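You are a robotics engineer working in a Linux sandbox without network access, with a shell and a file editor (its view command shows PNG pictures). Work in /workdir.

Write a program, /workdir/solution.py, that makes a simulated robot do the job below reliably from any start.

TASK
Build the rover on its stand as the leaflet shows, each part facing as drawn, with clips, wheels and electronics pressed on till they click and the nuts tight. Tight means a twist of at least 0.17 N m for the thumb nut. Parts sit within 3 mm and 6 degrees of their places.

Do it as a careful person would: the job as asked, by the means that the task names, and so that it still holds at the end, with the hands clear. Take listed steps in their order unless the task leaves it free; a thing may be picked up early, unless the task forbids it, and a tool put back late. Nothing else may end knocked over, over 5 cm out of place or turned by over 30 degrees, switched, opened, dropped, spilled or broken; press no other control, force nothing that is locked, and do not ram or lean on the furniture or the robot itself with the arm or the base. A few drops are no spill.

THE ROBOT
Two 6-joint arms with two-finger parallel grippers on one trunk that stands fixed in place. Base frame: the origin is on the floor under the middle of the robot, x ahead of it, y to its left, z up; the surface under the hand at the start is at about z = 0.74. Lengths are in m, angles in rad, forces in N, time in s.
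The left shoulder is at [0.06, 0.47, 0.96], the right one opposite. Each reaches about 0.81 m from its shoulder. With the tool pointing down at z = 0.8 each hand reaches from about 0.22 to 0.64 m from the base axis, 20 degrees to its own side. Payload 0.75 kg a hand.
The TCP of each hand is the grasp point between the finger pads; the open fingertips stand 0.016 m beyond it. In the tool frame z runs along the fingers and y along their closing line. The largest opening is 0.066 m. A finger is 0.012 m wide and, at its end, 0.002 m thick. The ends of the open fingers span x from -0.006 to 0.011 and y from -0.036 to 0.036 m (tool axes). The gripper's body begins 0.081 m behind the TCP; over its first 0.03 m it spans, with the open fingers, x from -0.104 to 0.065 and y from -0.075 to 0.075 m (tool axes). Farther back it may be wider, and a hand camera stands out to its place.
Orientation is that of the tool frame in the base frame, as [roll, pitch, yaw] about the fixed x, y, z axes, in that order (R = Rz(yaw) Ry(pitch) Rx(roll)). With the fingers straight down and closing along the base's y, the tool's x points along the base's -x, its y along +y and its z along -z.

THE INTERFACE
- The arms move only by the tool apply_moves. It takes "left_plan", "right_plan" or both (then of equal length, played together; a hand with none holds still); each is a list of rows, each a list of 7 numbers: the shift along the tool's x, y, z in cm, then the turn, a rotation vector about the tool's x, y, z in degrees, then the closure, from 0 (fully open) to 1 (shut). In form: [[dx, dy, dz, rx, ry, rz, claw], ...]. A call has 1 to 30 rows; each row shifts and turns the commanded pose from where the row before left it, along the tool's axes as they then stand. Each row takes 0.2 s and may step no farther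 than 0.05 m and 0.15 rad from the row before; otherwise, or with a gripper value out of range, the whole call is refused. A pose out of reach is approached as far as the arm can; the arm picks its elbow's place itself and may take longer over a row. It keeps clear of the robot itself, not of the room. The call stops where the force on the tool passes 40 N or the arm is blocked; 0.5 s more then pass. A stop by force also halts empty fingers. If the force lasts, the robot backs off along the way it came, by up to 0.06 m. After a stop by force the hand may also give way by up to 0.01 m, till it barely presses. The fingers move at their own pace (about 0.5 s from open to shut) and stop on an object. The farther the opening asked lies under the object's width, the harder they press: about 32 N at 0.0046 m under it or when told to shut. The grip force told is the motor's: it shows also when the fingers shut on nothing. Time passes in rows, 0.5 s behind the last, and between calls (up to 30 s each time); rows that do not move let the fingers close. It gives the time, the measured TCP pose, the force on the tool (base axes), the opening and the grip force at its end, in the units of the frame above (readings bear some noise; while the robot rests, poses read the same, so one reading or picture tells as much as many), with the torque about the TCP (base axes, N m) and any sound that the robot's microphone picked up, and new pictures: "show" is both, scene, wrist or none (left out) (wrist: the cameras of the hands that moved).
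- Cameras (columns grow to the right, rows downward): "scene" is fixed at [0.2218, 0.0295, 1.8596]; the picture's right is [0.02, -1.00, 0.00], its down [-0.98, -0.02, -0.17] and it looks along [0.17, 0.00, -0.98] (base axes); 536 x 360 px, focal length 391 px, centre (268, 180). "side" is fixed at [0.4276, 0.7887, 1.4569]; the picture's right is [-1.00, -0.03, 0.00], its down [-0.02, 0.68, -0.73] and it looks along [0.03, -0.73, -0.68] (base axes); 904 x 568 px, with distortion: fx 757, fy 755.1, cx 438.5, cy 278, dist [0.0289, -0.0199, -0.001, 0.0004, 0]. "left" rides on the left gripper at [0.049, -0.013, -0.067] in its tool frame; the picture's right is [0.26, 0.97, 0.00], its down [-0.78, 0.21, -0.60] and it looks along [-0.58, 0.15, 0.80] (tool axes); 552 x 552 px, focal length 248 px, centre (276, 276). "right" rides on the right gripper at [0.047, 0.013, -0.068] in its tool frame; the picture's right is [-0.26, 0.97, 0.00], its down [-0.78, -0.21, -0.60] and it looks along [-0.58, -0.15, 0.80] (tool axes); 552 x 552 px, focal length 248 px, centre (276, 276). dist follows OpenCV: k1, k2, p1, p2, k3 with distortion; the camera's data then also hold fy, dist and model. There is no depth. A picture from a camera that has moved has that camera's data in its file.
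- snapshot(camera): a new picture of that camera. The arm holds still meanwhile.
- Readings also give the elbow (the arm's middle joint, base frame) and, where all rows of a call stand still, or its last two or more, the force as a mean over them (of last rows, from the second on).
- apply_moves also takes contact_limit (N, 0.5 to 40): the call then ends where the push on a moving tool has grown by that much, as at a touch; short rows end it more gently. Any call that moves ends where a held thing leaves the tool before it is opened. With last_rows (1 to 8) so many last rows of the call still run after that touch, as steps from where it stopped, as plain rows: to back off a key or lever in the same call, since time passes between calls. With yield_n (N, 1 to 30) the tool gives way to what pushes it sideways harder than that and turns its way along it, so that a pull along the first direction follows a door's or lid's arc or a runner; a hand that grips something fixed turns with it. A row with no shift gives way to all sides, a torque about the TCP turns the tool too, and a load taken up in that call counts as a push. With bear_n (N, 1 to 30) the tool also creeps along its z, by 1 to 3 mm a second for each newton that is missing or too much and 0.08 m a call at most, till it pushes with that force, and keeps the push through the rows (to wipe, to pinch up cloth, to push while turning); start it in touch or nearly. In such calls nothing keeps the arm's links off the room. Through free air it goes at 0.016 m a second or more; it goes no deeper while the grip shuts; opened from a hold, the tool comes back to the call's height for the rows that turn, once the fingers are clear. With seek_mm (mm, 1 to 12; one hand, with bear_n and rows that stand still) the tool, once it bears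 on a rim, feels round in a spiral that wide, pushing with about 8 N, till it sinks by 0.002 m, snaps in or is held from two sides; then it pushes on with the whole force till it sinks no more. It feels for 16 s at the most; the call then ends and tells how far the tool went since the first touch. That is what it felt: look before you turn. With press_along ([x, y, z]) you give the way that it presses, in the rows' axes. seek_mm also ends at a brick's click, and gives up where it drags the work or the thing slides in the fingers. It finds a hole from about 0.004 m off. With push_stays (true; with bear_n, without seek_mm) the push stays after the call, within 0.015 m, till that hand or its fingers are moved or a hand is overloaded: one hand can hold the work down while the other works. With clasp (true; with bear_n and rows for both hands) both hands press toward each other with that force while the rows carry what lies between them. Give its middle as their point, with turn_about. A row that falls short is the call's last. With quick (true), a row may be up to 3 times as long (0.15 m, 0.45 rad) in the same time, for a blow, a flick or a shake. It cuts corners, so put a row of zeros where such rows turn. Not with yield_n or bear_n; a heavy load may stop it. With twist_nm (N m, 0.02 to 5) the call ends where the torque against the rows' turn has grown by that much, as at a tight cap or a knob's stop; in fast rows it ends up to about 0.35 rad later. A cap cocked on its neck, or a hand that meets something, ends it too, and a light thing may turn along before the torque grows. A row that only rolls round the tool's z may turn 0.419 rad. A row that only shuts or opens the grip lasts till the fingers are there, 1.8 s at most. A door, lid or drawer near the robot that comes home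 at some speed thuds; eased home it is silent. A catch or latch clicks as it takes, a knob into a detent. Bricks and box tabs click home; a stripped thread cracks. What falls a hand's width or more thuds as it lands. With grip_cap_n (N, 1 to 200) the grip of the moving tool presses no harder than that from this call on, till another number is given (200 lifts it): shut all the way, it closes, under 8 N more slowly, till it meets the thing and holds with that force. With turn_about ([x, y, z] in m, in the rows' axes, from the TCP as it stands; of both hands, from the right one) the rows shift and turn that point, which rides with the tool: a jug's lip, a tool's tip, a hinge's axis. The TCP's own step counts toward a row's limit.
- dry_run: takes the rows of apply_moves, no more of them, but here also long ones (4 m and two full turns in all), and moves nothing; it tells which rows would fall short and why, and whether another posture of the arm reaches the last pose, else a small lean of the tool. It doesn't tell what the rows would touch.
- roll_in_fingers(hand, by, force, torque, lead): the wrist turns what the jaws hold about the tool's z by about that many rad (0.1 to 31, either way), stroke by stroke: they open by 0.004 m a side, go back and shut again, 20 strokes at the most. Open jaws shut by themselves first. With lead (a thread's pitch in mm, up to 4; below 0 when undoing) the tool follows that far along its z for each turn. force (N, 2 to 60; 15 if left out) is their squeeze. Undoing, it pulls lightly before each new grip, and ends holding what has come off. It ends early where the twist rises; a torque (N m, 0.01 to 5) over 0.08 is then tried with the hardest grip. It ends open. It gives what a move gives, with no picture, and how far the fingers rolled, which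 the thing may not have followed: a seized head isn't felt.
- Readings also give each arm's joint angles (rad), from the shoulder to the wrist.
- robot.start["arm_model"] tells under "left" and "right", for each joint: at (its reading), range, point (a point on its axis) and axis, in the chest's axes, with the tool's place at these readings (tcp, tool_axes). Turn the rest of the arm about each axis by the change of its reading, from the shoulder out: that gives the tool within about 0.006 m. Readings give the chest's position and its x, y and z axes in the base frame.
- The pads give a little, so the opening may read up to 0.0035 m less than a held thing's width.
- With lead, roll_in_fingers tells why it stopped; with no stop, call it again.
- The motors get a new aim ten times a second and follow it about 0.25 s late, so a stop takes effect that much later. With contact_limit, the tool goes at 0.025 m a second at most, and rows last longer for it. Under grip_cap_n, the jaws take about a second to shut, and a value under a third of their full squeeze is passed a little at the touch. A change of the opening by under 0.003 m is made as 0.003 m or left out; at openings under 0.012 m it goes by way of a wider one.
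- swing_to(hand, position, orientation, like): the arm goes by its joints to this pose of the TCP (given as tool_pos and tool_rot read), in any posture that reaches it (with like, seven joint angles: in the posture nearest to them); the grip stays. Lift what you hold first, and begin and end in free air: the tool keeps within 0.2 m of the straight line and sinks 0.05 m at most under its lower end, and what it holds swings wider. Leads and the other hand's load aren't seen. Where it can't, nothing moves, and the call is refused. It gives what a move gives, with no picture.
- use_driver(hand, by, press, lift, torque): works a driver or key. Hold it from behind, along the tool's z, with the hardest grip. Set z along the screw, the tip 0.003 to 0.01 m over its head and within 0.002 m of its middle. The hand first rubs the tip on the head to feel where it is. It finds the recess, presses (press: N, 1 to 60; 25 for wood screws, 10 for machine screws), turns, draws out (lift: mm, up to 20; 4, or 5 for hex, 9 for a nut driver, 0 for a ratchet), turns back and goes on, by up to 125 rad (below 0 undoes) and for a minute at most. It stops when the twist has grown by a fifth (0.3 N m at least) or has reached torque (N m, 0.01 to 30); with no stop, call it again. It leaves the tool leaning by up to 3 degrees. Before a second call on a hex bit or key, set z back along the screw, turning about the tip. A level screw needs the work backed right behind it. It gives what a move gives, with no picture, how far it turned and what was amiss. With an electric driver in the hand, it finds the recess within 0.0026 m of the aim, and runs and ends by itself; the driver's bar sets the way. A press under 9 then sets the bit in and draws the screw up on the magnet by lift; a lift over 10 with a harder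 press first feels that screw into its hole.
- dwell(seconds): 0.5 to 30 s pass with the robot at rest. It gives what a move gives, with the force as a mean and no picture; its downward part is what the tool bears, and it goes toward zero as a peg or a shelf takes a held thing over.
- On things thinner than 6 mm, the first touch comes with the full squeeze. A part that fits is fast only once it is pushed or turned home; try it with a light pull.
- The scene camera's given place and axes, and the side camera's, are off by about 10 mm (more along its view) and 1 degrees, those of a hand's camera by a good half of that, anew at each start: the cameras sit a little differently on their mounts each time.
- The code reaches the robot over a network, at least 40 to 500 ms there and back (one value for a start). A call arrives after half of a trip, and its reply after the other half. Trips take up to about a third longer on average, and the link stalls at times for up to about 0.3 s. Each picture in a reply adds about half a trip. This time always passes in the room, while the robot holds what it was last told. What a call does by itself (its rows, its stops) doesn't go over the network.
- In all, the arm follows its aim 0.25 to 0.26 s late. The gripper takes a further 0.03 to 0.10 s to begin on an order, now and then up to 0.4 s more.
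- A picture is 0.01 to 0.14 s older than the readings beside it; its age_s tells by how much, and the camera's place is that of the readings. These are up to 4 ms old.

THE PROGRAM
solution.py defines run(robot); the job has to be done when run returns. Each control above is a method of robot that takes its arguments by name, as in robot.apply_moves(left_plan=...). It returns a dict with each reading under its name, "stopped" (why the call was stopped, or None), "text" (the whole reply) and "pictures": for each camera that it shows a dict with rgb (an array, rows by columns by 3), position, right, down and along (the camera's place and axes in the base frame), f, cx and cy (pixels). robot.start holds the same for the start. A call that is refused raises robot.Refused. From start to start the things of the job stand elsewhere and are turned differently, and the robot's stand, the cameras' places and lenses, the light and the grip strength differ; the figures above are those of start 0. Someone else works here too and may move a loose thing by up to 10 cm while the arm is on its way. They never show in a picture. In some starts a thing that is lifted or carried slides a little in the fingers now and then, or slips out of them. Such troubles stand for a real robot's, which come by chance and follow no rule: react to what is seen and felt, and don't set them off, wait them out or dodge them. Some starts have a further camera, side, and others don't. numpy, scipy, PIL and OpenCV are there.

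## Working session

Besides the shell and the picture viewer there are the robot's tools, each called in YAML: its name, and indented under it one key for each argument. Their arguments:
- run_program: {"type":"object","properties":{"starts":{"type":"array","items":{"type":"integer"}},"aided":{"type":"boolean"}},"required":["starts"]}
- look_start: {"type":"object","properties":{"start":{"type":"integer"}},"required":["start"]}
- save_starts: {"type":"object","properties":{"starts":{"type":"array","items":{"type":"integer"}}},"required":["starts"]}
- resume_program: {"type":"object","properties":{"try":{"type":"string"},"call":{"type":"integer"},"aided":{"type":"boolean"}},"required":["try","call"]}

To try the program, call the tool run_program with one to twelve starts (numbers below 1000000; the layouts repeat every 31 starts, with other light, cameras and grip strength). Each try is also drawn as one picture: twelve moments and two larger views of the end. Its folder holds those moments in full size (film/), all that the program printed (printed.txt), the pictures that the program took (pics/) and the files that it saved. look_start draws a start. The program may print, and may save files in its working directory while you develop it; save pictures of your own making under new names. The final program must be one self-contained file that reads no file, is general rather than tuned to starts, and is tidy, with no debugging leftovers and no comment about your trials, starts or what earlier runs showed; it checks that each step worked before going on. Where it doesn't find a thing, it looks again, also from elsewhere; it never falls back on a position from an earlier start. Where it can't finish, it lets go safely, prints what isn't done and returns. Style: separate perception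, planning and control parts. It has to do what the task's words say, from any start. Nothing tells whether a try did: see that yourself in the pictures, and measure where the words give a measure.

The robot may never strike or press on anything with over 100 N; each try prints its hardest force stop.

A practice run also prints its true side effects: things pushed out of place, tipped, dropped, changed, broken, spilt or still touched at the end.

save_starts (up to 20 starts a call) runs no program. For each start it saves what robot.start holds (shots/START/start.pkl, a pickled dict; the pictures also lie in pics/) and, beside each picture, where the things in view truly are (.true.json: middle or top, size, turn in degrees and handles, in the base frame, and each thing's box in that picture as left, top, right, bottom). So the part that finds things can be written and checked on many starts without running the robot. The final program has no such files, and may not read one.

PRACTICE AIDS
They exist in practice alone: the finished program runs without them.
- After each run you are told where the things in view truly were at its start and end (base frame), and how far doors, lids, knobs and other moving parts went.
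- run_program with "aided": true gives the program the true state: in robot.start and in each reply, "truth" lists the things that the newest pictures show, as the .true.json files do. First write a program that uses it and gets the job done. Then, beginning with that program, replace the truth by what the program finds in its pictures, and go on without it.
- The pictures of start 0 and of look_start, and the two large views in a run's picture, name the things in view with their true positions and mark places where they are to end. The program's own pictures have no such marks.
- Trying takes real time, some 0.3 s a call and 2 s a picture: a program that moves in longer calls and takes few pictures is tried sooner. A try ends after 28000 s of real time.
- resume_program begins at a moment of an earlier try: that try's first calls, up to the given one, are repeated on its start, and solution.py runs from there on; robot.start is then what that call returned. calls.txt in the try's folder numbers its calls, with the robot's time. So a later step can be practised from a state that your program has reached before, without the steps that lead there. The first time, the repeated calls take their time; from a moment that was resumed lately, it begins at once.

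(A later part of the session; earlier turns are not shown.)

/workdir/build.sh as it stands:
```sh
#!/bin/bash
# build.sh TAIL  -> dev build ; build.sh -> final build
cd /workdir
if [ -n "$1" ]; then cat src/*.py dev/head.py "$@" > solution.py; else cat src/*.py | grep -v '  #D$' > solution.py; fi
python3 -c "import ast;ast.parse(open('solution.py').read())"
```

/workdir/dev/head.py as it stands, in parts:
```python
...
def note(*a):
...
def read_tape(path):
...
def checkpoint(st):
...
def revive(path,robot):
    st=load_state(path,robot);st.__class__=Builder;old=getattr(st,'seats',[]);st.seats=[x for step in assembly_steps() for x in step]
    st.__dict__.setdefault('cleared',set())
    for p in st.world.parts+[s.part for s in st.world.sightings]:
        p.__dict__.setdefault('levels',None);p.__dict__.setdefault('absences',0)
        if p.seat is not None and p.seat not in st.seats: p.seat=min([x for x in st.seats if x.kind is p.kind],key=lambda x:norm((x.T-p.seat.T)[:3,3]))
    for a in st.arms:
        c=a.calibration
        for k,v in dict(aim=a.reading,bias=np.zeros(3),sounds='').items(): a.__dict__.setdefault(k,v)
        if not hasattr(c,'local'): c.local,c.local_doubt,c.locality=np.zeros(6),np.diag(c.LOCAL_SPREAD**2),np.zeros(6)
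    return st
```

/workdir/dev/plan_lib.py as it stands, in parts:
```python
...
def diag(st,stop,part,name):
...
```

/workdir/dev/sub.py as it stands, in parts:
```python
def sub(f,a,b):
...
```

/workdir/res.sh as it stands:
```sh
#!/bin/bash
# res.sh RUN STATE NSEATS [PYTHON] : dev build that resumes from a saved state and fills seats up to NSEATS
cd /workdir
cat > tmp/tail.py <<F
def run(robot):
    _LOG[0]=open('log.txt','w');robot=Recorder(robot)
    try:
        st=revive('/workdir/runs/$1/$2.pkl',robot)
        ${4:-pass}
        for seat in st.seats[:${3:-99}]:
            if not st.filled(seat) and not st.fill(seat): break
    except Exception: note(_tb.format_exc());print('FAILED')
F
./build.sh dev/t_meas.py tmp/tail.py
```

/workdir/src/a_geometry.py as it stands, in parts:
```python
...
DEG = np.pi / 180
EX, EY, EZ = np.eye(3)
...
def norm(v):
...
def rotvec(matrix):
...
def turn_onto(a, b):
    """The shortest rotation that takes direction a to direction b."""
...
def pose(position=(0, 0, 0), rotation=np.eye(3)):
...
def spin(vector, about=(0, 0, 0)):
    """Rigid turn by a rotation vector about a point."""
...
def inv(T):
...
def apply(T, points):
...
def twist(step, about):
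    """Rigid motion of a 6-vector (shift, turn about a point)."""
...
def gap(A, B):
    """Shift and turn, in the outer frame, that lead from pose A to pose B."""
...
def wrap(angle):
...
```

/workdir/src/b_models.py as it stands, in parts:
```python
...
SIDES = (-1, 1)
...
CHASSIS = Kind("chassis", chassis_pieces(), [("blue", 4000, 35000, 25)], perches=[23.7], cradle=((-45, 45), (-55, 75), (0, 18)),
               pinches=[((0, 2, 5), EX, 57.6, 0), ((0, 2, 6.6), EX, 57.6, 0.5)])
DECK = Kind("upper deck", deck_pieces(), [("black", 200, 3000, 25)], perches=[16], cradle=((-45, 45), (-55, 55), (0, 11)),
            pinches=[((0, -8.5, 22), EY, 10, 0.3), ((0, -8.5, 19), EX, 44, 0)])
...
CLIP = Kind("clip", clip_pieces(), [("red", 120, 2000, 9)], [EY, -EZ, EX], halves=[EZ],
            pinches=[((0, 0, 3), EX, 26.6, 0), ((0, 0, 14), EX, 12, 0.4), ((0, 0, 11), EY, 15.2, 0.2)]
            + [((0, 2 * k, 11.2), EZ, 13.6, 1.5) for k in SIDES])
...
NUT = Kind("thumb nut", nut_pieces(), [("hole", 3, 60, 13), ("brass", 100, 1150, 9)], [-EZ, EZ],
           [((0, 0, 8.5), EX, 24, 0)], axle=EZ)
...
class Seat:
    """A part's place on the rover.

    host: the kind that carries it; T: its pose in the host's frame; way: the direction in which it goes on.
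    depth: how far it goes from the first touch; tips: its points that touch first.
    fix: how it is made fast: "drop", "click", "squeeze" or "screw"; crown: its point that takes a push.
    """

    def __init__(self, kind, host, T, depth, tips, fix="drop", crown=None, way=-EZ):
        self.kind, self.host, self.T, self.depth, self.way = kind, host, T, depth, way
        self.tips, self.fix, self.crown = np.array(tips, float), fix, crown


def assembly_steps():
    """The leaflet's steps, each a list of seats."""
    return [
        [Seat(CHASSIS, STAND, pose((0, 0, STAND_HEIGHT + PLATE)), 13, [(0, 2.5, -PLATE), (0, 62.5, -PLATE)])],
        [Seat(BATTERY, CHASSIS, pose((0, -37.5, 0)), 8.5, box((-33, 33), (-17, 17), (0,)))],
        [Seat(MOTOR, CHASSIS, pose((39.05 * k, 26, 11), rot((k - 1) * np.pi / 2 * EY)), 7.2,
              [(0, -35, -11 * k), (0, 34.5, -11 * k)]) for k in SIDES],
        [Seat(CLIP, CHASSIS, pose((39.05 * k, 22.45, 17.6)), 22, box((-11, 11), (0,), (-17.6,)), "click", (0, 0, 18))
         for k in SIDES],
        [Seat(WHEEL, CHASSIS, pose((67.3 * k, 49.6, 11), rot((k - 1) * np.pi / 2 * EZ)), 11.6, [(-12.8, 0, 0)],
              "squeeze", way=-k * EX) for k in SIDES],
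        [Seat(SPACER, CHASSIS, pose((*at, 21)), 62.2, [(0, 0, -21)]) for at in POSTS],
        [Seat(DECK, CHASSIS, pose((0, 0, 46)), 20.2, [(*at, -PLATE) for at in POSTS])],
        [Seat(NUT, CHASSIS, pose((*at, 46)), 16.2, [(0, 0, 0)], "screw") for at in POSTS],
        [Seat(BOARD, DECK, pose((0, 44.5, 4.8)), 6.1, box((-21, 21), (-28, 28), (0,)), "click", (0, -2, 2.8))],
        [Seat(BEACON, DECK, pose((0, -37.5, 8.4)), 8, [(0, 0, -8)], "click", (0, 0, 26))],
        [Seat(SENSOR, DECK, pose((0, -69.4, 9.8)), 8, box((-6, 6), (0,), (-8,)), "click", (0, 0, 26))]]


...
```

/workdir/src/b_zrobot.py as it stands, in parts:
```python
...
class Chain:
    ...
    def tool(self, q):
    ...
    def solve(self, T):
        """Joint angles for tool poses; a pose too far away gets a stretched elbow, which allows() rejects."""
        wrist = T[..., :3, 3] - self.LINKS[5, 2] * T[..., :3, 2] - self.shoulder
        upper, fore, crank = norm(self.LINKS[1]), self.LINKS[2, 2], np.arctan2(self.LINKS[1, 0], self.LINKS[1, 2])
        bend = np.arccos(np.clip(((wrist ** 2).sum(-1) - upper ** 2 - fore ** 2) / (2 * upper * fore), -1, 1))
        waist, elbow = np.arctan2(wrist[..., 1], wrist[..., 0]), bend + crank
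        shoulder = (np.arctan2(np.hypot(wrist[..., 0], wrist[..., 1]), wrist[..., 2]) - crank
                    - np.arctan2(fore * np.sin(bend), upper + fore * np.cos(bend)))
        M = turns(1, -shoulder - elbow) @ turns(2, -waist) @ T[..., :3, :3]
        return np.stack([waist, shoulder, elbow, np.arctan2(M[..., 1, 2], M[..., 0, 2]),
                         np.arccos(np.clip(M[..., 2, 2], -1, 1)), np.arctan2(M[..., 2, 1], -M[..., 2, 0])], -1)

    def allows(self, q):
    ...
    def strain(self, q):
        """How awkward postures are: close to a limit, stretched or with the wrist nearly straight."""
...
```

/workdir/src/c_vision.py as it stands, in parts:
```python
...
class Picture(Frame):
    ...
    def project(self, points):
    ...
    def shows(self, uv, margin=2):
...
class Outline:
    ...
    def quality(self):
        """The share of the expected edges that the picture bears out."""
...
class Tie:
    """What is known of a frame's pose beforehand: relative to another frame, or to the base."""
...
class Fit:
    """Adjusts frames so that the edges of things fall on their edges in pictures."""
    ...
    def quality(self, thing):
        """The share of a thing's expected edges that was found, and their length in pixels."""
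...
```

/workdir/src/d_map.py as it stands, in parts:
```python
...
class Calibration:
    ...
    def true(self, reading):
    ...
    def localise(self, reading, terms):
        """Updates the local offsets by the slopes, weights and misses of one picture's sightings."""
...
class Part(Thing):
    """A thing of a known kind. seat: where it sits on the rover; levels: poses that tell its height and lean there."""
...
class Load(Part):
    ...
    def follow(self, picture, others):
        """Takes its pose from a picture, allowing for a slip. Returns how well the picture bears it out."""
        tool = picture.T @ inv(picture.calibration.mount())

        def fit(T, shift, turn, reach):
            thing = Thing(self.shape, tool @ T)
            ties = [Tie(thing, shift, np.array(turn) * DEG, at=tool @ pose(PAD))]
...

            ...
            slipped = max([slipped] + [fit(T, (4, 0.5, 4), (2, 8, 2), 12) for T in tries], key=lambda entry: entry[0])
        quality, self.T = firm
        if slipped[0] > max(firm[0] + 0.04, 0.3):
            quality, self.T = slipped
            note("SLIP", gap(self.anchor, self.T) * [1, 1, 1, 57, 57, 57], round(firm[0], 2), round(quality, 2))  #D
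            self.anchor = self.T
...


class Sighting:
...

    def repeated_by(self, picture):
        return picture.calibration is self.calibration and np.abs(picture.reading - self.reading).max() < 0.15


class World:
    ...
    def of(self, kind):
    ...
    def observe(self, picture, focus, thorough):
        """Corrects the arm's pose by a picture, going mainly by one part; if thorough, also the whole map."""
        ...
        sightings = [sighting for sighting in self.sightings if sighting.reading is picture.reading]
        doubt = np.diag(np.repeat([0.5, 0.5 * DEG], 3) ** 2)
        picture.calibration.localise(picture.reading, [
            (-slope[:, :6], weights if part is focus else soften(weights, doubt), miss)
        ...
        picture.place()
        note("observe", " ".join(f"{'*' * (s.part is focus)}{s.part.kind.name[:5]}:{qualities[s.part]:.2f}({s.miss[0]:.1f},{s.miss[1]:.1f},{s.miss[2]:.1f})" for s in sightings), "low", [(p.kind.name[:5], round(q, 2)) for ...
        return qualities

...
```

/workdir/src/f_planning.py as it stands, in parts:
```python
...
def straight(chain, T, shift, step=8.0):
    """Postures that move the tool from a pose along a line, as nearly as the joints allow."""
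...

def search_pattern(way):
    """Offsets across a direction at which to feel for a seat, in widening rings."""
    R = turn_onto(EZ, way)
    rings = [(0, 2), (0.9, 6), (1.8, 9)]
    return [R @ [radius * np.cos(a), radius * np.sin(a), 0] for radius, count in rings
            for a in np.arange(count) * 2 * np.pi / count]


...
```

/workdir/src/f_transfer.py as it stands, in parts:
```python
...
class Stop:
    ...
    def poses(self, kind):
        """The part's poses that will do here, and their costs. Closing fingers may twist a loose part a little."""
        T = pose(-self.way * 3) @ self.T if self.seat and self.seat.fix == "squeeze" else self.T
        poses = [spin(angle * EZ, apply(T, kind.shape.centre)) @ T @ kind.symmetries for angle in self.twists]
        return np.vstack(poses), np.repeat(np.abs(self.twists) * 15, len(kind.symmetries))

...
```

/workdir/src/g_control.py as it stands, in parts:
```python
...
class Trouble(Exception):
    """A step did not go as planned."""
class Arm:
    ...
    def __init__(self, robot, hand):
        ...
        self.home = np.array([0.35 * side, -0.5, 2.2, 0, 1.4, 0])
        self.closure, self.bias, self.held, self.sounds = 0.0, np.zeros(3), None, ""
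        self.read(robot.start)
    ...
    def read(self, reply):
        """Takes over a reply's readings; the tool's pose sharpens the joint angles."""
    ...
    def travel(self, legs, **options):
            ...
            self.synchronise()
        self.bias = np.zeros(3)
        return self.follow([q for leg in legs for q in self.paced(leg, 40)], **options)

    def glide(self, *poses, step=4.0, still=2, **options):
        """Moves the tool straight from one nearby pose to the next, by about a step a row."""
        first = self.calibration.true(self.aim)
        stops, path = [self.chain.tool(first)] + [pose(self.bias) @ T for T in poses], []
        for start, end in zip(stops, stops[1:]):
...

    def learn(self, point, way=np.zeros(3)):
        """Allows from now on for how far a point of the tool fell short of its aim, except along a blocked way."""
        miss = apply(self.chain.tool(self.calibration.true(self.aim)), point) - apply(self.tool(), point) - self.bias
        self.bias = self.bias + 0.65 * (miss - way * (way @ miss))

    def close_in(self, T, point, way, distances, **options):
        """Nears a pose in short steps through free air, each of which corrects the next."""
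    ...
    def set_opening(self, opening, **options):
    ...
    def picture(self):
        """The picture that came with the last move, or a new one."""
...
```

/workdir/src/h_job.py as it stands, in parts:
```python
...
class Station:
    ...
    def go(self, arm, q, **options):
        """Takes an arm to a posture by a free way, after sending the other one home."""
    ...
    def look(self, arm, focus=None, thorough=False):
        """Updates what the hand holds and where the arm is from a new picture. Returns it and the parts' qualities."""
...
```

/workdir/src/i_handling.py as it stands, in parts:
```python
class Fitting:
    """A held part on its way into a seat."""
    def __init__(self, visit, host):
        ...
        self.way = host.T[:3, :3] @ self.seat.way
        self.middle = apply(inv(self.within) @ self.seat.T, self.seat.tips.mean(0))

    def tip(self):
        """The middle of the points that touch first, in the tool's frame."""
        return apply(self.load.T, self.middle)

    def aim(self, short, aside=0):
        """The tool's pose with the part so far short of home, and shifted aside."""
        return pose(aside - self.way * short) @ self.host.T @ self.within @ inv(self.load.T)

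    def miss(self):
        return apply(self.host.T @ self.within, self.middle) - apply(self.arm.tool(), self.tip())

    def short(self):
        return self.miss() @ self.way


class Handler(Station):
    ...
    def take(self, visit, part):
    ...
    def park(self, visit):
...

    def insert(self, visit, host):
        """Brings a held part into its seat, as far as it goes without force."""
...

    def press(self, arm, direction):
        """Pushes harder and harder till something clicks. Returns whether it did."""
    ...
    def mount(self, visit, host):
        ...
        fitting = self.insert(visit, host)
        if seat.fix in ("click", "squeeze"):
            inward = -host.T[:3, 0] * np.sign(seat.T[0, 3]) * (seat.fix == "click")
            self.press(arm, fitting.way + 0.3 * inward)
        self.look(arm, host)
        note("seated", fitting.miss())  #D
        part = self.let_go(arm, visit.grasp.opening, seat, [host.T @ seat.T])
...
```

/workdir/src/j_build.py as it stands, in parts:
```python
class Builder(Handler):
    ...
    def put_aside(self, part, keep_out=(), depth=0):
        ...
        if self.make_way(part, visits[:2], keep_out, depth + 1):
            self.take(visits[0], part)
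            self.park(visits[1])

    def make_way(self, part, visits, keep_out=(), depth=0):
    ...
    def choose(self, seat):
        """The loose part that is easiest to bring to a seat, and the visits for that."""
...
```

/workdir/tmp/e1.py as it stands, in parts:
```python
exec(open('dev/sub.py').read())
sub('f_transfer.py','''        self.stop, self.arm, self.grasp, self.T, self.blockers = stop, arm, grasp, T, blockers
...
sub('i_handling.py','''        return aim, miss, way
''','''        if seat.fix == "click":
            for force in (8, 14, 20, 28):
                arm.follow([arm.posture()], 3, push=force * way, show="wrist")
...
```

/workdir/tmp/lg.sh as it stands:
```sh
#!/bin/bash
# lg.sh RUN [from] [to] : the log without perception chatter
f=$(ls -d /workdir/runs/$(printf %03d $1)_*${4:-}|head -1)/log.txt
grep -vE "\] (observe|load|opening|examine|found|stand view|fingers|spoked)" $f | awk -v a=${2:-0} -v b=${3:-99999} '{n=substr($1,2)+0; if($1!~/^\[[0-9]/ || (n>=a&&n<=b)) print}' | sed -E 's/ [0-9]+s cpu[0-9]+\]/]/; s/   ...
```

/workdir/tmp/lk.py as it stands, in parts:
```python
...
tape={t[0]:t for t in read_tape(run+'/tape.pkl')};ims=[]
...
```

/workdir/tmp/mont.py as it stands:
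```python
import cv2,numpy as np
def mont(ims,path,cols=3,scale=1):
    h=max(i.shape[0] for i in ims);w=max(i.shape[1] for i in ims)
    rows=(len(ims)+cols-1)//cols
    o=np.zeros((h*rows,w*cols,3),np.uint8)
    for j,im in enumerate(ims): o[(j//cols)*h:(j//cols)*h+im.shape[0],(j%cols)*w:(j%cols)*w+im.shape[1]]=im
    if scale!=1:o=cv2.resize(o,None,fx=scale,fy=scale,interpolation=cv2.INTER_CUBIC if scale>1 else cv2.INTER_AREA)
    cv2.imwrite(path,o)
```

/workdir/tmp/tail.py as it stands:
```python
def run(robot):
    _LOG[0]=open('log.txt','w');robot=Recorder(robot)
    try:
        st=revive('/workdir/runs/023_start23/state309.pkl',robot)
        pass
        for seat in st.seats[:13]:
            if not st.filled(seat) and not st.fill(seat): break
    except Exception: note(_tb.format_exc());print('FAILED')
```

```bash
cd /workdir && python3 tmp/lk.py 25 415,418,420,423,426,429 "(0,0,552,552,1,3)"; grep -E "^\[41[5-9]|^\[42[0-3]" runs/025_start23/log.txt | cut -c1-250
```

```text
[415 1030s cpu7] opening 0 43.6 29.9
[415 1030s cpu7] settle 0.7 [ 0.12 -0.    0.21  0.01 -0.02 -0.01] pinch at [ 2.72 -0.01 11.59]
[416 1033s cpu7] load upper deck 0.67 [-0.    0.    0.01  0.03 -0.    0.01] free [-0.    0.01  0.01  0.04 -0.    0.01] 0.67
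[416 1033s cpu7] observe peg p:0.69(0.2,-0.5,0.3) low [('space', 0.16)] local [-0.25  0.19 -0.01  0.6  -0.8   0.48]
[418 1042s cpu7] load upper deck 0.6 [-0.05 -0.   -0.02 -0.08  0.03  0.02] free [-0.04 -0.01 -0.03 -0.09  0.03  0.02] 0.6
[418 1042s cpu7] observe deck :0.87(0.1,1.1,1.3) wheel:0.94(-1.3,-0.2,0.7) low [] local [ 0.25  0.06  0.23  0.83  0.72 -0.22]
[420 1045s cpu8] load upper deck 0.6 [-0.05 -0.   -0.03 -0.06  0.03  0.02] free [-0.05 -0.   -0.03 -0.07  0.04  0.02] 0.6
[420 1045s cpu8] observe deck :0.86(0.6,1.7,1.3) wheel:0.94(1.5,0.3,0.7) wheel:0.93(-0.9,0.1,0.6) low [] local [-0.19 -0.12 -0.24  0.35 -0.76  1.79]
[422 1048s cpu8] before [ -0.81  -0.13 -22.82]
[423 1050s cpu8] probe [0. 0. 0.] [ -1.51  -0.9  -16.33] [1.24 0.74 7.39]
[423 1050s cpu8] SLIP [-1.18  0.14  0.2  -0.42 -3.46 -0.06] 0.34 0.6
[423 1050s cpu8] load upper deck 0.6 [0. 0. 0. 0. 0. 0.] free [0. 0. 0. 0. 0. 0.] 0.6
[423 1050s cpu8] observe *chass:0.78(0.2,0.5,-0.4) deck :0.88(0.1,1.3,0.7) wheel:0.90(1.6,1.4,-0.8) wheel:0.94(-0.7,0.2,-0.1) low [] local [-0.25 -0.12 -0.39  0.41 -1.19  2.78]
[423 1050s cpu8] seen [ -0.27  -0.84 -16.  ]
```

View /workdir/tmp/a.png

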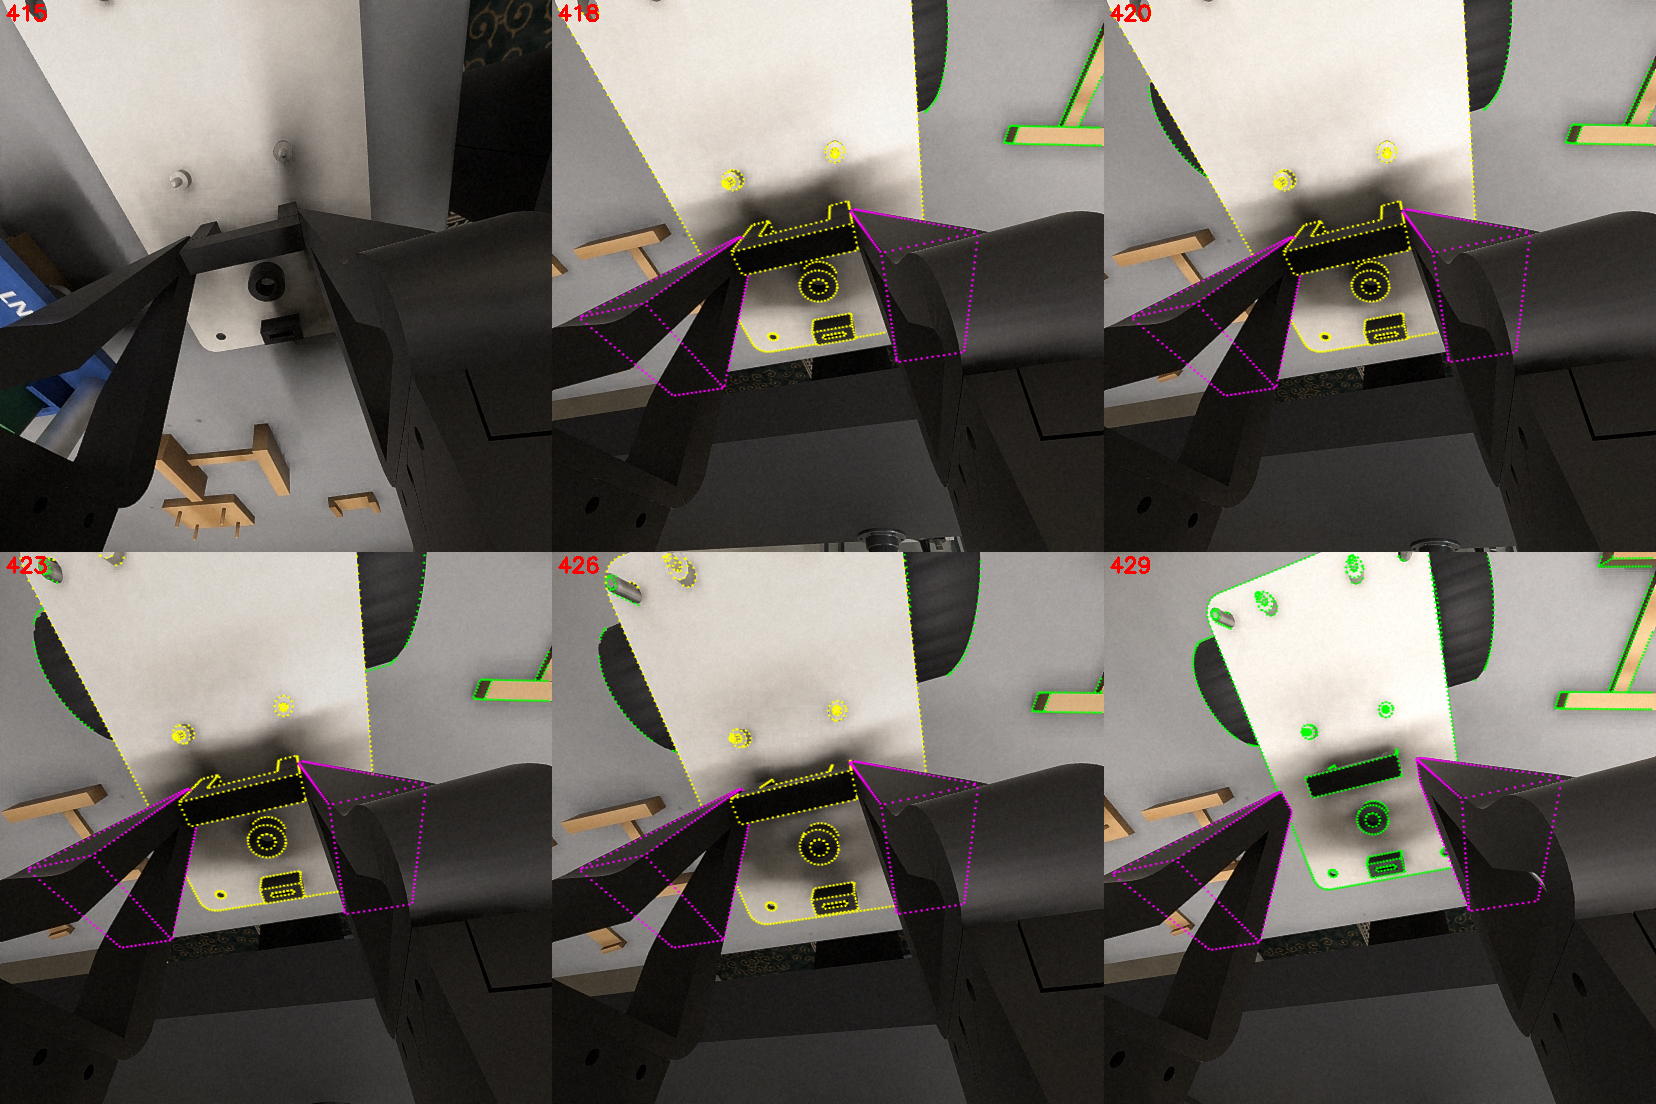

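```bash
cd /workdir && python3 - <<'E'
exec(open('dev/sub.py').read())
sub('src/i_handling.py','''        self.middle = apply(inv(self.within) @ self.seat.T, self.seat.tips.mean(0))

    def tip(self):
        """The middle of the points that touch first, in the tool's frame."""
        return apply(self.load.T, self.middle)

    def aim(self, short, aside=0):
        """The tool's pose with the part so far short of home, and shifted aside."""
        return pose(aside - self.way * short) @ self.host.T @ self.within @ inv(self.load.T)

    def miss(self):
        return apply(self.host.T @ self.within, self.middle) - apply(self.arm.tool(), self.tip())

    def short(self):
        return self.miss() @ self.way
''','''        self.tips = apply(inv(self.within) @ self.seat.T, self.seat.tips)

    def tip(self):
        """The middle of the points that touch first, in the tool's frame."""
        return apply(self.load.T, self.tips.mean(0))

    def aim(self, short, aside=0, turn=0.0):
        """The tool's pose with the part so far short of home, shifted aside and turned about its way."""
        home = self.host.T @ self.within
        return pose(aside - self.way * short) @ spin(turn * self.way, apply(home, self.tips.mean(0))) @ home @ inv(self.load.T)

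    def misses(self):
        return apply(self.host.T @ self.within, self.tips) - apply(self.arm.tool() @ self.load.T, self.tips)

    def short(self):
        """How far the hindmost tip is from home."""
        return (self.misses() @ self.way).max()

    def aside(self):
        miss = self.misses().mean(0)
        return self.way * (self.way @ miss) - miss
''')
s=open('src/i_handling.py').read()
a=s.index('    def insert(self');b=s.index('    def press(self')
s=s[:a]+'''    def peek(self, fitting):
        """Looks at a host from both sides of a load that hides it."""
        across = fitting.host.T[:3, 0]
        for side in SIDES:
            fitting.arm.glide(fitting.aim(fitting.seat.depth + 30), step=15, still=0)
            fitting.arm.glide(fitting.aim(fitting.seat.depth + 30, 65 * side * across), step=15, show="wrist")
            self.look(fitting.arm, fitting.host, True)
        fitting.arm.glide(fitting.aim(fitting.seat.depth + 30), step=15, still=0)

    def enter(self, fitting, aside, turn):
        """Nears a seat and feels whether the held part goes in."""
        arm, depth, way = fitting.arm, fitting.seat.depth, fitting.way
        arm.close_in(fitting.aim(depth, aside, turn), fitting.tip(), way, [11, 7], show="wrist")
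        self.look(arm, fitting.host)
        arm.close_in(fitting.aim(depth, aside, turn), fitting.tip(), way, [4.5, 2])
        note("before", fitting.misses().mean(0), gap(arm.tool(), fitting.aim(depth))[3:] / DEG)  #D
        arm.glide(fitting.aim(depth - 7, aside, turn), step=2.5, show="wrist")
        self.look(arm, fitting.host)
        note("probe", aside, round(turn / DEG, 1), fitting.misses().mean(0), fitting.misses() @ way, arm.force)  #D
        return fitting.short() < depth - 2.3

    def slide(self, fitting):
        """Moves a part that has entered its seat on, as far as it goes without force. Returns whether that is home."""
        while fitting.short() > 1:
            short = fitting.short()
            fitting.arm.glide(fitting.aim(max(short - 12, -3), fitting.aside()), step=3, show="wrist")
            self.look(fitting.arm, fitting.host)
            note("advance", fitting.misses().mean(0), fitting.misses() @ fitting.way, fitting.arm.force)  #D
            if fitting.short() > short - 2:
                break
        return fitting.short() < fitting.seat.slack

    def insert(self, visit, host):
        """Brings a held part into its seat, trying places around the likeliest one."""
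        arm, fitting = visit.arm, Fitting(visit, host)
        depth, span = fitting.seat.depth, norm(np.ptp(fitting.tips, axis=0))
        self.go(arm, straight(arm.chain, fitting.aim(depth + 12), 10 * EZ)[-1], still=2, show="wrist")
        self.look(arm, host, True)
        for number, (aside, turn) in enumerate(search_pattern(fitting.way, span)):
            if fitting.seat.kind in (CHASSIS, DECK) and number % 4 == 0:
                self.peek(fitting)
            if self.enter(fitting, aside, turn) and self.slide(fitting):
                return fitting
            arm.glide(fitting.aim(depth + 16, fitting.aside()), show="wrist")
            self.look(arm, host, True)
        raise Trouble(f"the {fitting.seat.kind.name} does not enter its seat")

'''+s[b:]
s=s.replace('note("seated", fitting.miss())','note("seated", fitting.misses().mean(0))')
open('src/i_handling.py','w').write(s)
sub('src/f_planning.py','''def search_pattern(way):
    """Offsets across a direction at which to feel for a seat, in widening rings."""
    R = turn_onto(EZ, way)
    rings = [(0, 2), (0.9, 6), (1.8, 9)]
    return [R @ [radius * np.cos(a), radius * np.sin(a), 0] for radius, count in rings
            for a in np.arange(count) * 2 * np.pi / count]
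''','''def search_pattern(way, span):
    """Offsets across a direction at which to feel for a seat, in widening rings, and turns for a part with a wide span."""
    R, turn = turn_onto(EZ, way), 1.6 / span if span > 40 else 0.0
    offsets = [R @ [radius * np.cos(a), radius * np.sin(a), 0] for radius, count in ((0, 1), (0.9, 6), (1.8, 9))
               for a in np.arange(count) * 2 * np.pi / count]
    centred = [(offsets[0], share * turn) for share in ((0, 0, 1, -1) if turn else (0, 0))]
    return centred + list(zip(offsets[1:], itertools.cycle((0, turn / 2, -turn / 2))))
''')
sub('src/b_models.py','''    depth: how far it goes from the first touch; tips: its points that touch first.
    fix: how it is made fast: "drop", "click", "squeeze" or "screw"; crown: its point that takes a push.
    """

    def __init__(self, kind, host, T, depth, tips, fix="drop", crown=None, way=-EZ):
        self.kind, self.host, self.T, self.depth, self.way = kind, host, T, depth, way
        self.tips, self.fix, self.crown = np.array(tips, float), fix, crown
''','''    depth: how far it goes from the first touch; tips: its points that touch first.
    fix: how it is made fast: "drop", "click" or "screw"; slack: how far short it may be before that.
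    """

    def __init__(self, kind, host, T, depth, tips, fix="drop", slack=2.5, way=-EZ):
        self.kind, self.host, self.T, self.depth, self.way = kind, host, T, depth, way
        self.tips, self.fix, self.slack = np.array(tips, float), fix, slack
''')
sub('src/b_models.py','"click", (0, 0, 18))','"click", 4)')
sub('src/b_models.py','"squeeze", way=-k * EX)','"click", 4, -k * EX)')
sub('src/b_models.py','62.2, [(0, 0, -21)])','62.2, [(0, 0, -21)], slack=10)')
sub('src/b_models.py','[(0, 0, 0)], "screw")','[(0, 0, 0)], "screw", 15)')
sub('src/b_models.py','"click", (0, -2, 2.8))','"click", 4)')
sub('src/b_models.py','[(0, 0, -8)], "click", (0, 0, 26))','[(0, 0, -8)], "click", 4)')
sub('src/b_models.py','(-8,)), "click", (0, 0, 26))','(-8,)), "click", 4)')
sub('src/f_transfer.py','''        T = pose(-self.way * 3) @ self.T if self.seat and self.seat.fix == "squeeze" else self.T
        poses = [spin(angle * EZ, apply(T, kind.shape.centre)) @ T @ kind.symmetries for angle in self.twists]''','''        poses = [spin(angle * EZ, apply(self.T, kind.shape.centre)) @ self.T @ kind.symmetries for angle in self.twists]''')
sub('src/i_handling.py','''        if seat.fix in ("click", "squeeze"):
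            inward = -host.T[:3, 0] * np.sign(seat.T[0, 3]) * (seat.fix == "click")''','''        if seat.fix == "click":
            inward = -host.T[:3, 0] * np.sign(seat.T[0, 3]) * (seat.kind is CLIP)''')
sub('src/d_map.py','''        quality, self.T = firm
        if slipped[0] > max(firm[0] + 0.04, 0.3):''','''        quality, self.T = firm
        before, after = (picture.project(apply(tool @ T, self.shape.points)) for T in (self.anchor, slipped[1]))
        moved = np.linalg.norm(after - before, axis=1)[picture.shows(before)]
        if slipped[0] > max(firm[0] + 0.04, 0.3) and (not len(moved) or moved.mean() > 1.6):''')
sub('src/d_map.py','round(firm[0], 2), round(quality, 2))  #D','round(firm[0], 2), round(quality, 2), moved.mean())  #D')
E
./res.sh 025_start23 state406 13
```

```text
(no output)
```

resume_program:
  try: "025_start23"
  call: 406

```text
start 23: the program ran to its end; ended at 1072 s after 28 calls; force stops 0; side effects: none; picture: runs/026_start23/film.png
truly, at the start (base frame, m): rover chassis middle [0.357, 0.157, 0.784], turned -92.0 degrees; upper deck middle [0.465, -0.215, 0.767], turned 112.0 degrees; rover battery middle [0.28, -0.018, 0.75], turned 21.0 degrees; rover motor middle [0.238, 0.063, 0.751], turned 23.0 degrees; rover motor middle [0.25, -0.149, 0.751], turned 148.0 degrees; tall spacer middle [0.612, 0.25, 0.761], turned -140.0 degrees; tall spacer middle [0.487, 0.151, 0.761], turned -4.0 degrees; tall spacer middle [0.547, 0.078, 0.761], turned 103.0 degrees; tall spacer middle [0.33, 0.336, 0.761], turned 149.0 degrees; rover wheel middle [0.258, 0.294, 0.776], turned -171.0 degrees; motor clip middle [0.335, 0.048, 0.748], turned -112.0 degrees; rover wheel middle [0.267, -0.266, 0.776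], turned 30.0 degrees; motor clip middle [0.235, -0.394, 0.748], turned 174.0 degrees; thumb nut middle [0.568, -0.437, 0.746], turned -140.0 degrees; thumb nut middle [0.614, -0.351, 0.746], turned 77.0 degrees; thumb nut middle [0.457, -0.41, 0.746], turned 39.0 degrees
truly, at the end (base frame, m): rover chassis middle [0.425, -0.05, 0.804], turned -90.0 degrees; upper deck middle [0.425, -0.05, 0.842], turned -90.0 degrees; rover battery middle [0.388, -0.05, 0.794], turned 90.0 degrees; rover motor middle [0.45, -0.003, 0.795], turned 90.0 degrees; rover motor middle [0.451, -0.098, 0.795], turned 97.0 degrees; tall spacer middle [0.353, -0.013, 0.805], turned -170.0 degrees; tall spacer middle [0.354, -0.089, 0.805], turned 109.0 degrees; tall spacer middle [0.498, -0.094, 0.805], turned 107.0 degrees; tall spacer middle [0.499, -0.007, 0.805], turned -57.0 degrees; rover wheel middle [0.474, 0.017, 0.794], turned 174.0 degrees; motor clip middle [0.448, -0.012, 0.802], turned 90.0 degrees; rover wheel middle [0.475, -0.118, 0.795], turned 0.0 degrees; thumb nut middle [0.568, -0.437, 0.746], turned -140.0 degrees; thumb nut middle [0.614, -0.351, 0.746], turned 77.0 degrees; thumb nut middle [0.457, -0.41, 0.746], turned 39.0 degrees; thumb nut middle [0.621, -0.452, 0.746], turned -161.0 degrees
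```

```bash
cd /workdir && tmp/lg.sh 26 | head -60; grep observe runs/026*/log.txt | sed -n 4,9p | cut -c1-330
```

```text
[406] plan upper deck 3.2 | r w44 [275. -64. 744.] tilt 5 | r w44 [428. -50. 830.] tilt 5 
[410] pinpoint upper deck 0.79 0.3
[414] at grasp [-0.37 -0.27 -0.31]
[415] settle 0.7 [ 0.14 -0.49 0.17 -0.02 0. 0.1 ] pinch at [ 3.2 -0.02 12.11]
[420] SLIP [ 1.53 0.02 -1. -0.17 4.2 0.06] 0.21 0.56 4.966620521121937
[422] SLIP [-2.05 -0.36 0.53 1.09 -6.2 -0.08] 0.22 0.57 6.825308702449787
[427] before [ -0.58 1.43 -20.73] [ 0.17 -0.16 0.47]
[428] probe [0. 0. 0.] 0.0 [ -0.16 0.4 -15.7 ] [15.85 15.8 15.59 15.56] [0.91 1.03 2.61]
[429] advance [-0.27 -0.05 -6.82] [6.92 6.99 6.66 6.71] [0.66 0.97 2.79]
[430] advance [-0.4 -0.19 -0.6 ] [0.65 0.78 0.43 0.54] [0.57 1.04 4.14]
[431] seated [-0.41 -0.17 -0.52]
[434] RESULT upper deck [-0.27 -0.33 -0.01 0.02 -0. 0.16]
[434] checkpoint 13
[418 1042s cpu2] observe deck :0.87(0.5,1.3,1.4) wheel:0.93(-1.1,-0.1,0.7) low [] local [ 0.16  0.02  0.11  0.46  0.16 -0.34]
[420 1045s cpu2] observe *chass:0.75(-0.2,0.8,-0.4) batte:0.84(-0.3,1.3,-0.7) motor:0.62(-1.2,0.6,-0.5) clip:0.52(-0.3,0.2,-0.3) wheel:0.60(-1.1,0.4,-0.8) low [] local [ 0.45  0.18 -0.08  1.77 -1.52  4.33]
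[422 1050s cpu2] observe motor:0.67(-0.0,-0.8,0.8) clip:0.63(-0.5,3.5,-3.6) deck :0.84(-0.0,0.3,0.1) wheel:0.60(0.7,0.4,0.8) space:0.52(0.4,-0.4,0.5) low [] local [ 0.   -0.25 -0.17  0.34 -0.17  0.31]
[425 1055s cpu2] observe deck :0.87(0.4,1.2,1.0) wheel:0.93(0.3,0.6,0.1) wheel:0.95(-0.2,0.4,0.3) low [] local [-0.03 -0.15 -0.21  0.4  -0.7   0.58]
[428 1060s cpu3] observe *chass:0.50(0.4,-0.1,-0.7) deck :0.87(0.4,1.1,0.9) wheel:0.89(0.3,0.8,0.3) wheel:0.94(-0.1,0.2,0.1) low [] local [-0.01  0.29  0.07  0.11 -1.18  0.74]
[429 1062s cpu3] observe *chass:0.74(0.1,0.1,0.9) deck :0.87(0.6,1.6,1.3) wheel:0.86(0.8,1.7,0.1) wheel:0.94(0.2,0.8,0.3) low [] local [ 0.22 -0.2  -0.52  0.38 -1.36  0.74]
```

```bash
cd /workdir && python3 tmp/lk.py 26 418,420,422,425 "(0,0,552,552,0.7,4)"; python3 - <<'E'
exec(open('/workdir/dev/lib.py').read())
for n,name,k,r in read_tape('runs/026_start23/tape.pkl'):
    if 417<=n<=425: print(n,len(k.get('right_plan',[])),r['right_tool_pos'],r['right_tool_rot'],r['right_ft_force'],r['right_width'],r['right_gripper_force'],np.round(r['right_joint angles'],2))
E
```

```text
417 28 [0.4129, -0.0546, 0.9438] [3.138, -0.054, 0.07] [-9.4, -10.5, -2.1] 0.0436 29.6 [ 0.88  0.7   0.    0.9  -0.04  1.51 -2.33]
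418 5 [0.4131, -0.0537, 0.9004] [-3.14, -0.058, 0.073] [0.9, 1.4, 2.7] 0.0436 30.2 [ 0.88  0.72  0.    1.02 -0.04  1.37 -2.33]
419 1 [0.413, -0.0546, 0.904] [3.138, -0.053, 0.068] [2.8, 2.6, -6.7] 0.0436 29.9 [ 0.88  0.71  0.    1.   -0.04  1.39 -2.32]
420 8 [0.4029, -0.0091, 0.881] [3.046, 0.018, 0.078] [5.6, 5.8, 20.6] 0.0436 29.8 [ 0.95  1.08  0.    0.39 -0.05  1.76 -2.28]
421 5 [0.4164, -0.0543, 0.9079] [-3.135, 0.014, 0.071] [12.9, 15.7, -0.7] 0.0436 29.8 [ 0.86  0.76  0.    0.91  0.01  1.48 -2.36]
422 7 [0.4131, -0.1184, 0.9075] [-3.131, 0.014, 0.074] [10.5, 11.1, -1.4] 0.0436 29.8 [ 0.78  0.56  0.    1.27  0.02  1.32 -2.44]
423 5 [0.411, -0.0533, 0.9056] [3.121, -0.084, 0.073] [-8.3, -11.1, -1.9] 0.0436 30.2 [ 0.9   0.7   0.    1.02 -0.08  1.38 -2.3 ]
424 7 [0.4116, -0.0525, 0.8887] [3.127, -0.091, 0.071] [0.4, 0.4, 3.1] 0.0436 29.7 [ 0.9   0.72  0.    1.06 -0.08  1.32 -2.3 ]
425 3 [0.4116, -0.0531, 0.884] [3.12, -0.085, 0.07] [-4.1, -4.7, 0.8] 0.0436 30.0 [ 0.9   0.72  0.    1.06 -0.08  1.32 -2.29]
```

View /workdir/tmp/a.png

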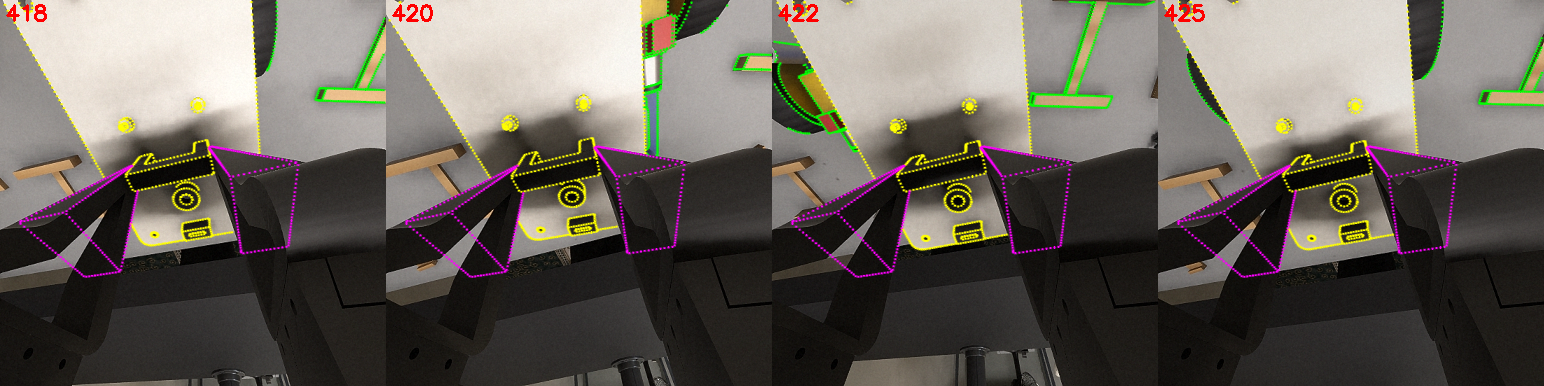

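```bash
cd /workdir && python3 - <<'E'
exec(open('dev/sub.py').read())
sub('src/b_zrobot.py','''a pose too far away gets a stretched elbow, which allows() rejects."""''','''a pose too far away is neared with the elbow at its limit, which allows() rejects."""''')
sub('src/b_zrobot.py','''        waist, elbow = np.arctan2''','''        bend = np.maximum(bend, self.LOW[2] - crank - 1e-6)
        waist, elbow = np.arctan2''')
s=open('src/i_handling.py').read()
a=s.index('    def peek(self');b=s.index('    def enter(self')
s=s[:a]+'''    def rehearse(self, visit, host):
        """Looks at a host with the empty hand, from where a large load will hide it."""
        self.go(visit.arm, straight(visit.arm.chain, visit.T, (visit.stop.seat.depth + 8) * EZ)[-1], still=2, show="wrist")
        self.look(visit.arm, host, True)

'''+s[b:]
s=s.replace('''        for number, (aside, turn) in enumerate(search_pattern(fitting.way, span)):
            if fitting.seat.kind in (CHASSIS, DECK) and number % 4 == 0:
                self.peek(fitting)
''','''        for aside, turn in search_pattern(fitting.way, span):
''')
open('src/i_handling.py','w').write(s)
sub('src/j_build.py','''        self.take(visits[0], part)
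        if visits[1].stop.seat is None:
            self.park(visits[1])''','''        if visits[1].stop.seat and part.kind in (CHASSIS, DECK):
            self.rehearse(visits[1], self.world.of(seat.host)[0])
        self.take(visits[0], part)
        if visits[1].stop.seat is None:
            self.park(visits[1])''')
sub('src/d_map.py','''        doubt = np.diag(np.repeat([0.5, 0.5 * DEG], 3) ** 2)
        picture.calibration.localise(''','''        if qualities.get(focus, 0) <= 0.4:
            sightings += [sighting for sighting in self.sightings if sighting.part is focus and sighting.repeated_by(picture, 0.25)]
        doubt = np.diag(np.repeat([0.5, 0.5 * DEG], 3) ** 2)
        picture.calibration.localise(''')
sub('src/d_map.py','{qualities[s.part]:.2f}(','{qualities.get(s.part, 0):.2f}(')
sub('src/d_map.py','''    def repeated_by(self, picture):
        return picture.calibration is self.calibration and np.abs(picture.reading - self.reading).max() < 0.15''','''    def repeated_by(self, picture, within=0.15):
        return picture.calibration is self.calibration and np.abs(picture.reading - self.reading).max() < within''')
sub('src/g_control.py','self.closure, self.bias, self.held, self.sounds = 0.0, np.zeros(3), None, ""','self.closure, self.bias, self.held, self.sounds = 0.0, np.eye(4), None, ""')
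sub('src/g_control.py','        self.bias = np.zeros(3)\n','        self.bias = np.eye(4)\n')
sub('src/g_control.py','[pose(self.bias) @ T for T in poses]','[self.bias @ T for T in poses]')
sub('src/g_control.py','''    def learn(self, point, way=np.zeros(3)):
        """Allows from now on for how far a point of the tool fell short of its aim, except along a blocked way."""
        miss = apply(self.chain.tool(self.calibration.true(self.aim)), point) - apply(self.tool(), point) - self.bias
        self.bias = self.bias + 0.65 * (miss - way * (way @ miss))
''','''    def learn(self, point):
        """Allows from now on for how far the tool, at one of its points, fell short of its aim."""
        wanted = inv(self.bias) @ self.chain.tool(self.calibration.true(self.aim)) @ pose(point)
        miss = gap(self.tool() @ pose(point), wanted)
        self.bias = twist(miss * np.repeat([0.65, 0.5], 3), wanted[:3, 3]) @ self.bias
''')
sub('dev/head.py','''        if not hasattr(c,'local')''','''        if a.bias.ndim==1: a.bias=np.eye(4)
        if not hasattr(c,'local')''')
E
cat > dev/t_nut.py <<'E'
def nut_trial(st,k):
    seat=[s for s in st.seats if s.kind is NUT][k];host=st.world.of(CHASSIS)[0]
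    part,visits=st.choose(seat)
    if len(visits)>2:
        st.take(visits[0],part);st.park(visits[1]);part,visits=st.choose(seat)
    st.take(visits[0],part);visit=visits[1];arm=visit.arm
    f=Fitting(visit,host);depth=seat.depth
    st.go(arm, straight(arm.chain, f.aim(depth + 12), 10 * EZ)[-1], still=2, show="wrist")
    st.look(arm,host,True)
    st.enter(f,0*EZ,0)
    st.slide(f)
    st.fitting=f;checkpoint(st)
E
sed -i 's#./build.sh dev/t_meas.py#./build.sh dev/t_meas.py dev/t_nut.py#' res.sh
./res.sh 026_start23 state434 13 "nut_trial(st,2)"
```

```text
(no output)
```

resume_program:
  try: "026_start23"
  call: 434

```text
start 23: the program ran to its end; ended at 1108 s after 16 calls; force stops 0; side effects: rover nut is still touched; picture: runs/027_start23/film.png
truly, at the start (base frame, m): rover chassis middle [0.357, 0.157, 0.784], turned -92.0 degrees; upper deck middle [0.465, -0.215, 0.767], turned 112.0 degrees; rover battery middle [0.28, -0.018, 0.75], turned 21.0 degrees; rover motor middle [0.238, 0.063, 0.751], turned 23.0 degrees; rover motor middle [0.25, -0.149, 0.751], turned 148.0 degrees; tall spacer middle [0.612, 0.25, 0.761], turned -140.0 degrees; tall spacer middle [0.487, 0.151, 0.761], turned -4.0 degrees; tall spacer middle [0.547, 0.078, 0.761], turned 103.0 degrees; tall spacer middle [0.33, 0.336, 0.761], turned 149.0 degrees; rover wheel middle [0.258, 0.294, 0.776], turned -171.0 degrees; motor clip middle [0.335, 0.048, 0.748], turned -112.0 degrees; rover wheel middle [0.267, -0.266, 0.776], turned 30.0 degrees; motor clip middle [0.235, -0.394, 0.748], turned 174.0 degrees; thumb nut middle [0.568, -0.437, 0.746], turned -140.0 degrees; thumb nut middle [0.614, -0.351, 0.746], turned 77.0 degrees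; thumb nut middle [0.457, -0.41, 0.746], turned 39.0 degrees
truly, at the end (base frame, m): rover chassis middle [0.425, -0.05, 0.805], turned -90.0 degrees; upper deck middle [0.425, -0.05, 0.842], turned -90.0 degrees; rover battery middle [0.388, -0.05, 0.794], turned 90.0 degrees; rover motor middle [0.45, -0.003, 0.795], turned 93.0 degrees; rover motor middle [0.451, -0.098, 0.795], turned 43.0 degrees; tall spacer middle [0.353, -0.013, 0.805], turned -170.0 degrees; tall spacer middle [0.354, -0.089, 0.805], turned 109.0 degrees; tall spacer middle [0.498, -0.094, 0.805], turned 107.0 degrees; tall spacer middle [0.499, -0.007, 0.805], turned -57.0 degrees; rover wheel middle [0.474, 0.017, 0.794], turned 174.0 degrees; motor clip middle [0.448, -0.012, 0.802], turned 90.0 degrees; rover wheel middle [0.475, -0.118, 0.795], turned 0.0 degrees; motor clip middle [0.448, -0.088, 0.802], turned 90.0 degrees; thumb nut middle [0.568, -0.437, 0.746], turned -140.0 degrees; thumb nut middle [0.614, -0.351, 0.746], turned 77.0 degrees; thumb nut middle [0.457, -0.41, 0.746], turned 39.0 degrees
```

```bash
cd /workdir && tmp/lg.sh 27 | head -60; grep observe runs/027*/log.txt | tail -4 | cut -c1-330
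```

```text
[434] plan thumb nut 3.6 | r w24 [ 625. -453. 740.] tilt 10 | r w24 [356. -88. 830.] tilt 10 
[436] pinpoint thumb nut 0.9 0.5
[440] at grasp [-1.64 -0.48 -1.23]
[441] settle 0.83 [ 0.19 -1.24 0.35 0.86 -0.03 -4.44] pinch at [ 1.39 -0.22 13.18]
[447] before [ -0.05 -0.11 -16.49] [-0.02 -0.06 0.18]
[448] probe [0. 0. 0.] 0.0 [ -0.17 0.28 -10.32] [10.32] [0.34 0.72 2.86]
[449] advance [-0.63 0.53 -3.72] [3.72] [ 0.73 1.3 10.73]
[450] advance [-0.74 0.46 -3.64] [3.64] [-0.38 -0.09 12.83]
[450] checkpoint 13
[445 1099s cpu1] observe *chass:0.64(-0.6,1.2,0.0) deck :0.66(-0.1,0.3,0.5) upper:0.67(0.2,-0.2,-0.2) low [] local [ 0.32 -0.15 -0.22  0.81 -0.02  0.39]
[448 1104s cpu1] observe *chass:0.64(-1.0,1.0,-0.1) deck :0.66(-0.4,0.1,0.1) upper:0.64(-0.2,-0.2,-0.3) low [] local [ 0.39  0.02 -0.02  0.77  0.19  0.27]
[449 1106s cpu1] observe *chass:0.63(-0.5,0.8,0.0) deck :0.68(-0.2,0.2,0.4) upper:0.65(0.0,-0.0,-0.1) low [] local [ 0.39 -0.04 -0.11  0.43  0.16  0.33]
[450 1108s cpu2] observe *chass:0.63(-0.7,0.9,0.2) deck :0.68(-0.2,0.1,0.4) upper:0.63(-0.1,-0.1,-0.0) low [] local [ 0.42 -0.08 -0.11  0.25  0.31  0.36]
```

```bash
cd /workdir
cat >> dev/t_nut.py <<'E'
def nut_strokes(st,count=12):
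    f=st.fitting;arm=f.arm;host=f.host;seat=f.seat
    def at(phi,short): return f.aim(short,0,phi)
    ph=np.arange(-200,201,5)*DEG
    q=arm.chain.solve(np.array([at(p,2) for p in ph]));ok=arm.chain.strain(q)<1.5
    note('ok',''.join('x' if o else '.' for o in ok))
    lo=hi=40
    while lo>0 and ok[lo-1] and np.abs(q[lo-1]-q[lo]).max()<.3: lo-=1
    while hi<80 and ok[hi+1] and np.abs(q[hi+1]-q[hi]).max()<.3: hi+=1
    mid=(lo+hi)//2;lo,hi=max(lo,mid-18),min(hi,mid+18);a,b=ph[lo],ph[hi];note('range',a/DEG,b/DEG)
    def sweep_to(p0,p1,short,step=0.12,**k):
        n=int(abs(p1-p0)/step)+1
        q=arm.chain.solve(np.array([arm.bias@at(p,short) for p in np.linspace(p0,p1,n+1)[1:]]))
        return arm.follow(q,2,**k)
    def phase(): 
        return rotvec(arm.tool()[:3,:3]@at(0,0)[:3,:3].T)@f.way
    arm.glide(at(0,3.6));now=0;short=3.6
    for k in range(count):
        arm.set_opening(33)
        sweep_to(now,a,short-0.5,show='wrist');arm.learn(f.tip())
        held=arm.held;arm.held=None;pic=arm.picture();st.world.observe(pic,host,False);arm.held=held
        t=Part(NUT,host.T@pose(short*EZ)@seat.T);fit=Fit([(pic,t)],[Tie(t,(.4,.4,2),.5*DEG)],st.world.parts).run(6)
        g=gap(host.T@seat.T,t.T);note('NUT',round(fit.quality(t)[0],2),g[:3],'miss',f.misses()[0]);short=max(g[2],0)
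        arm.glide(at(a,short));arm.set_opening(0)
        for p0,p1 in zip(np.linspace(a,b,4),np.linspace(a,b,4)[1:]):
            sweep_to(p0,p1,short-1)
            note('  turn',round(wrap(p1-phase()),3),'tq',arm.reply[arm.hand+'_torque'],'F',arm.force,'miss',f.misses()[0],round(arm.opening,1))
        now=b
        checkpoint(st)
E
./res.sh 027_start23 state450 13 "nut_strokes(st,10)"
```

```text
(no output)
```

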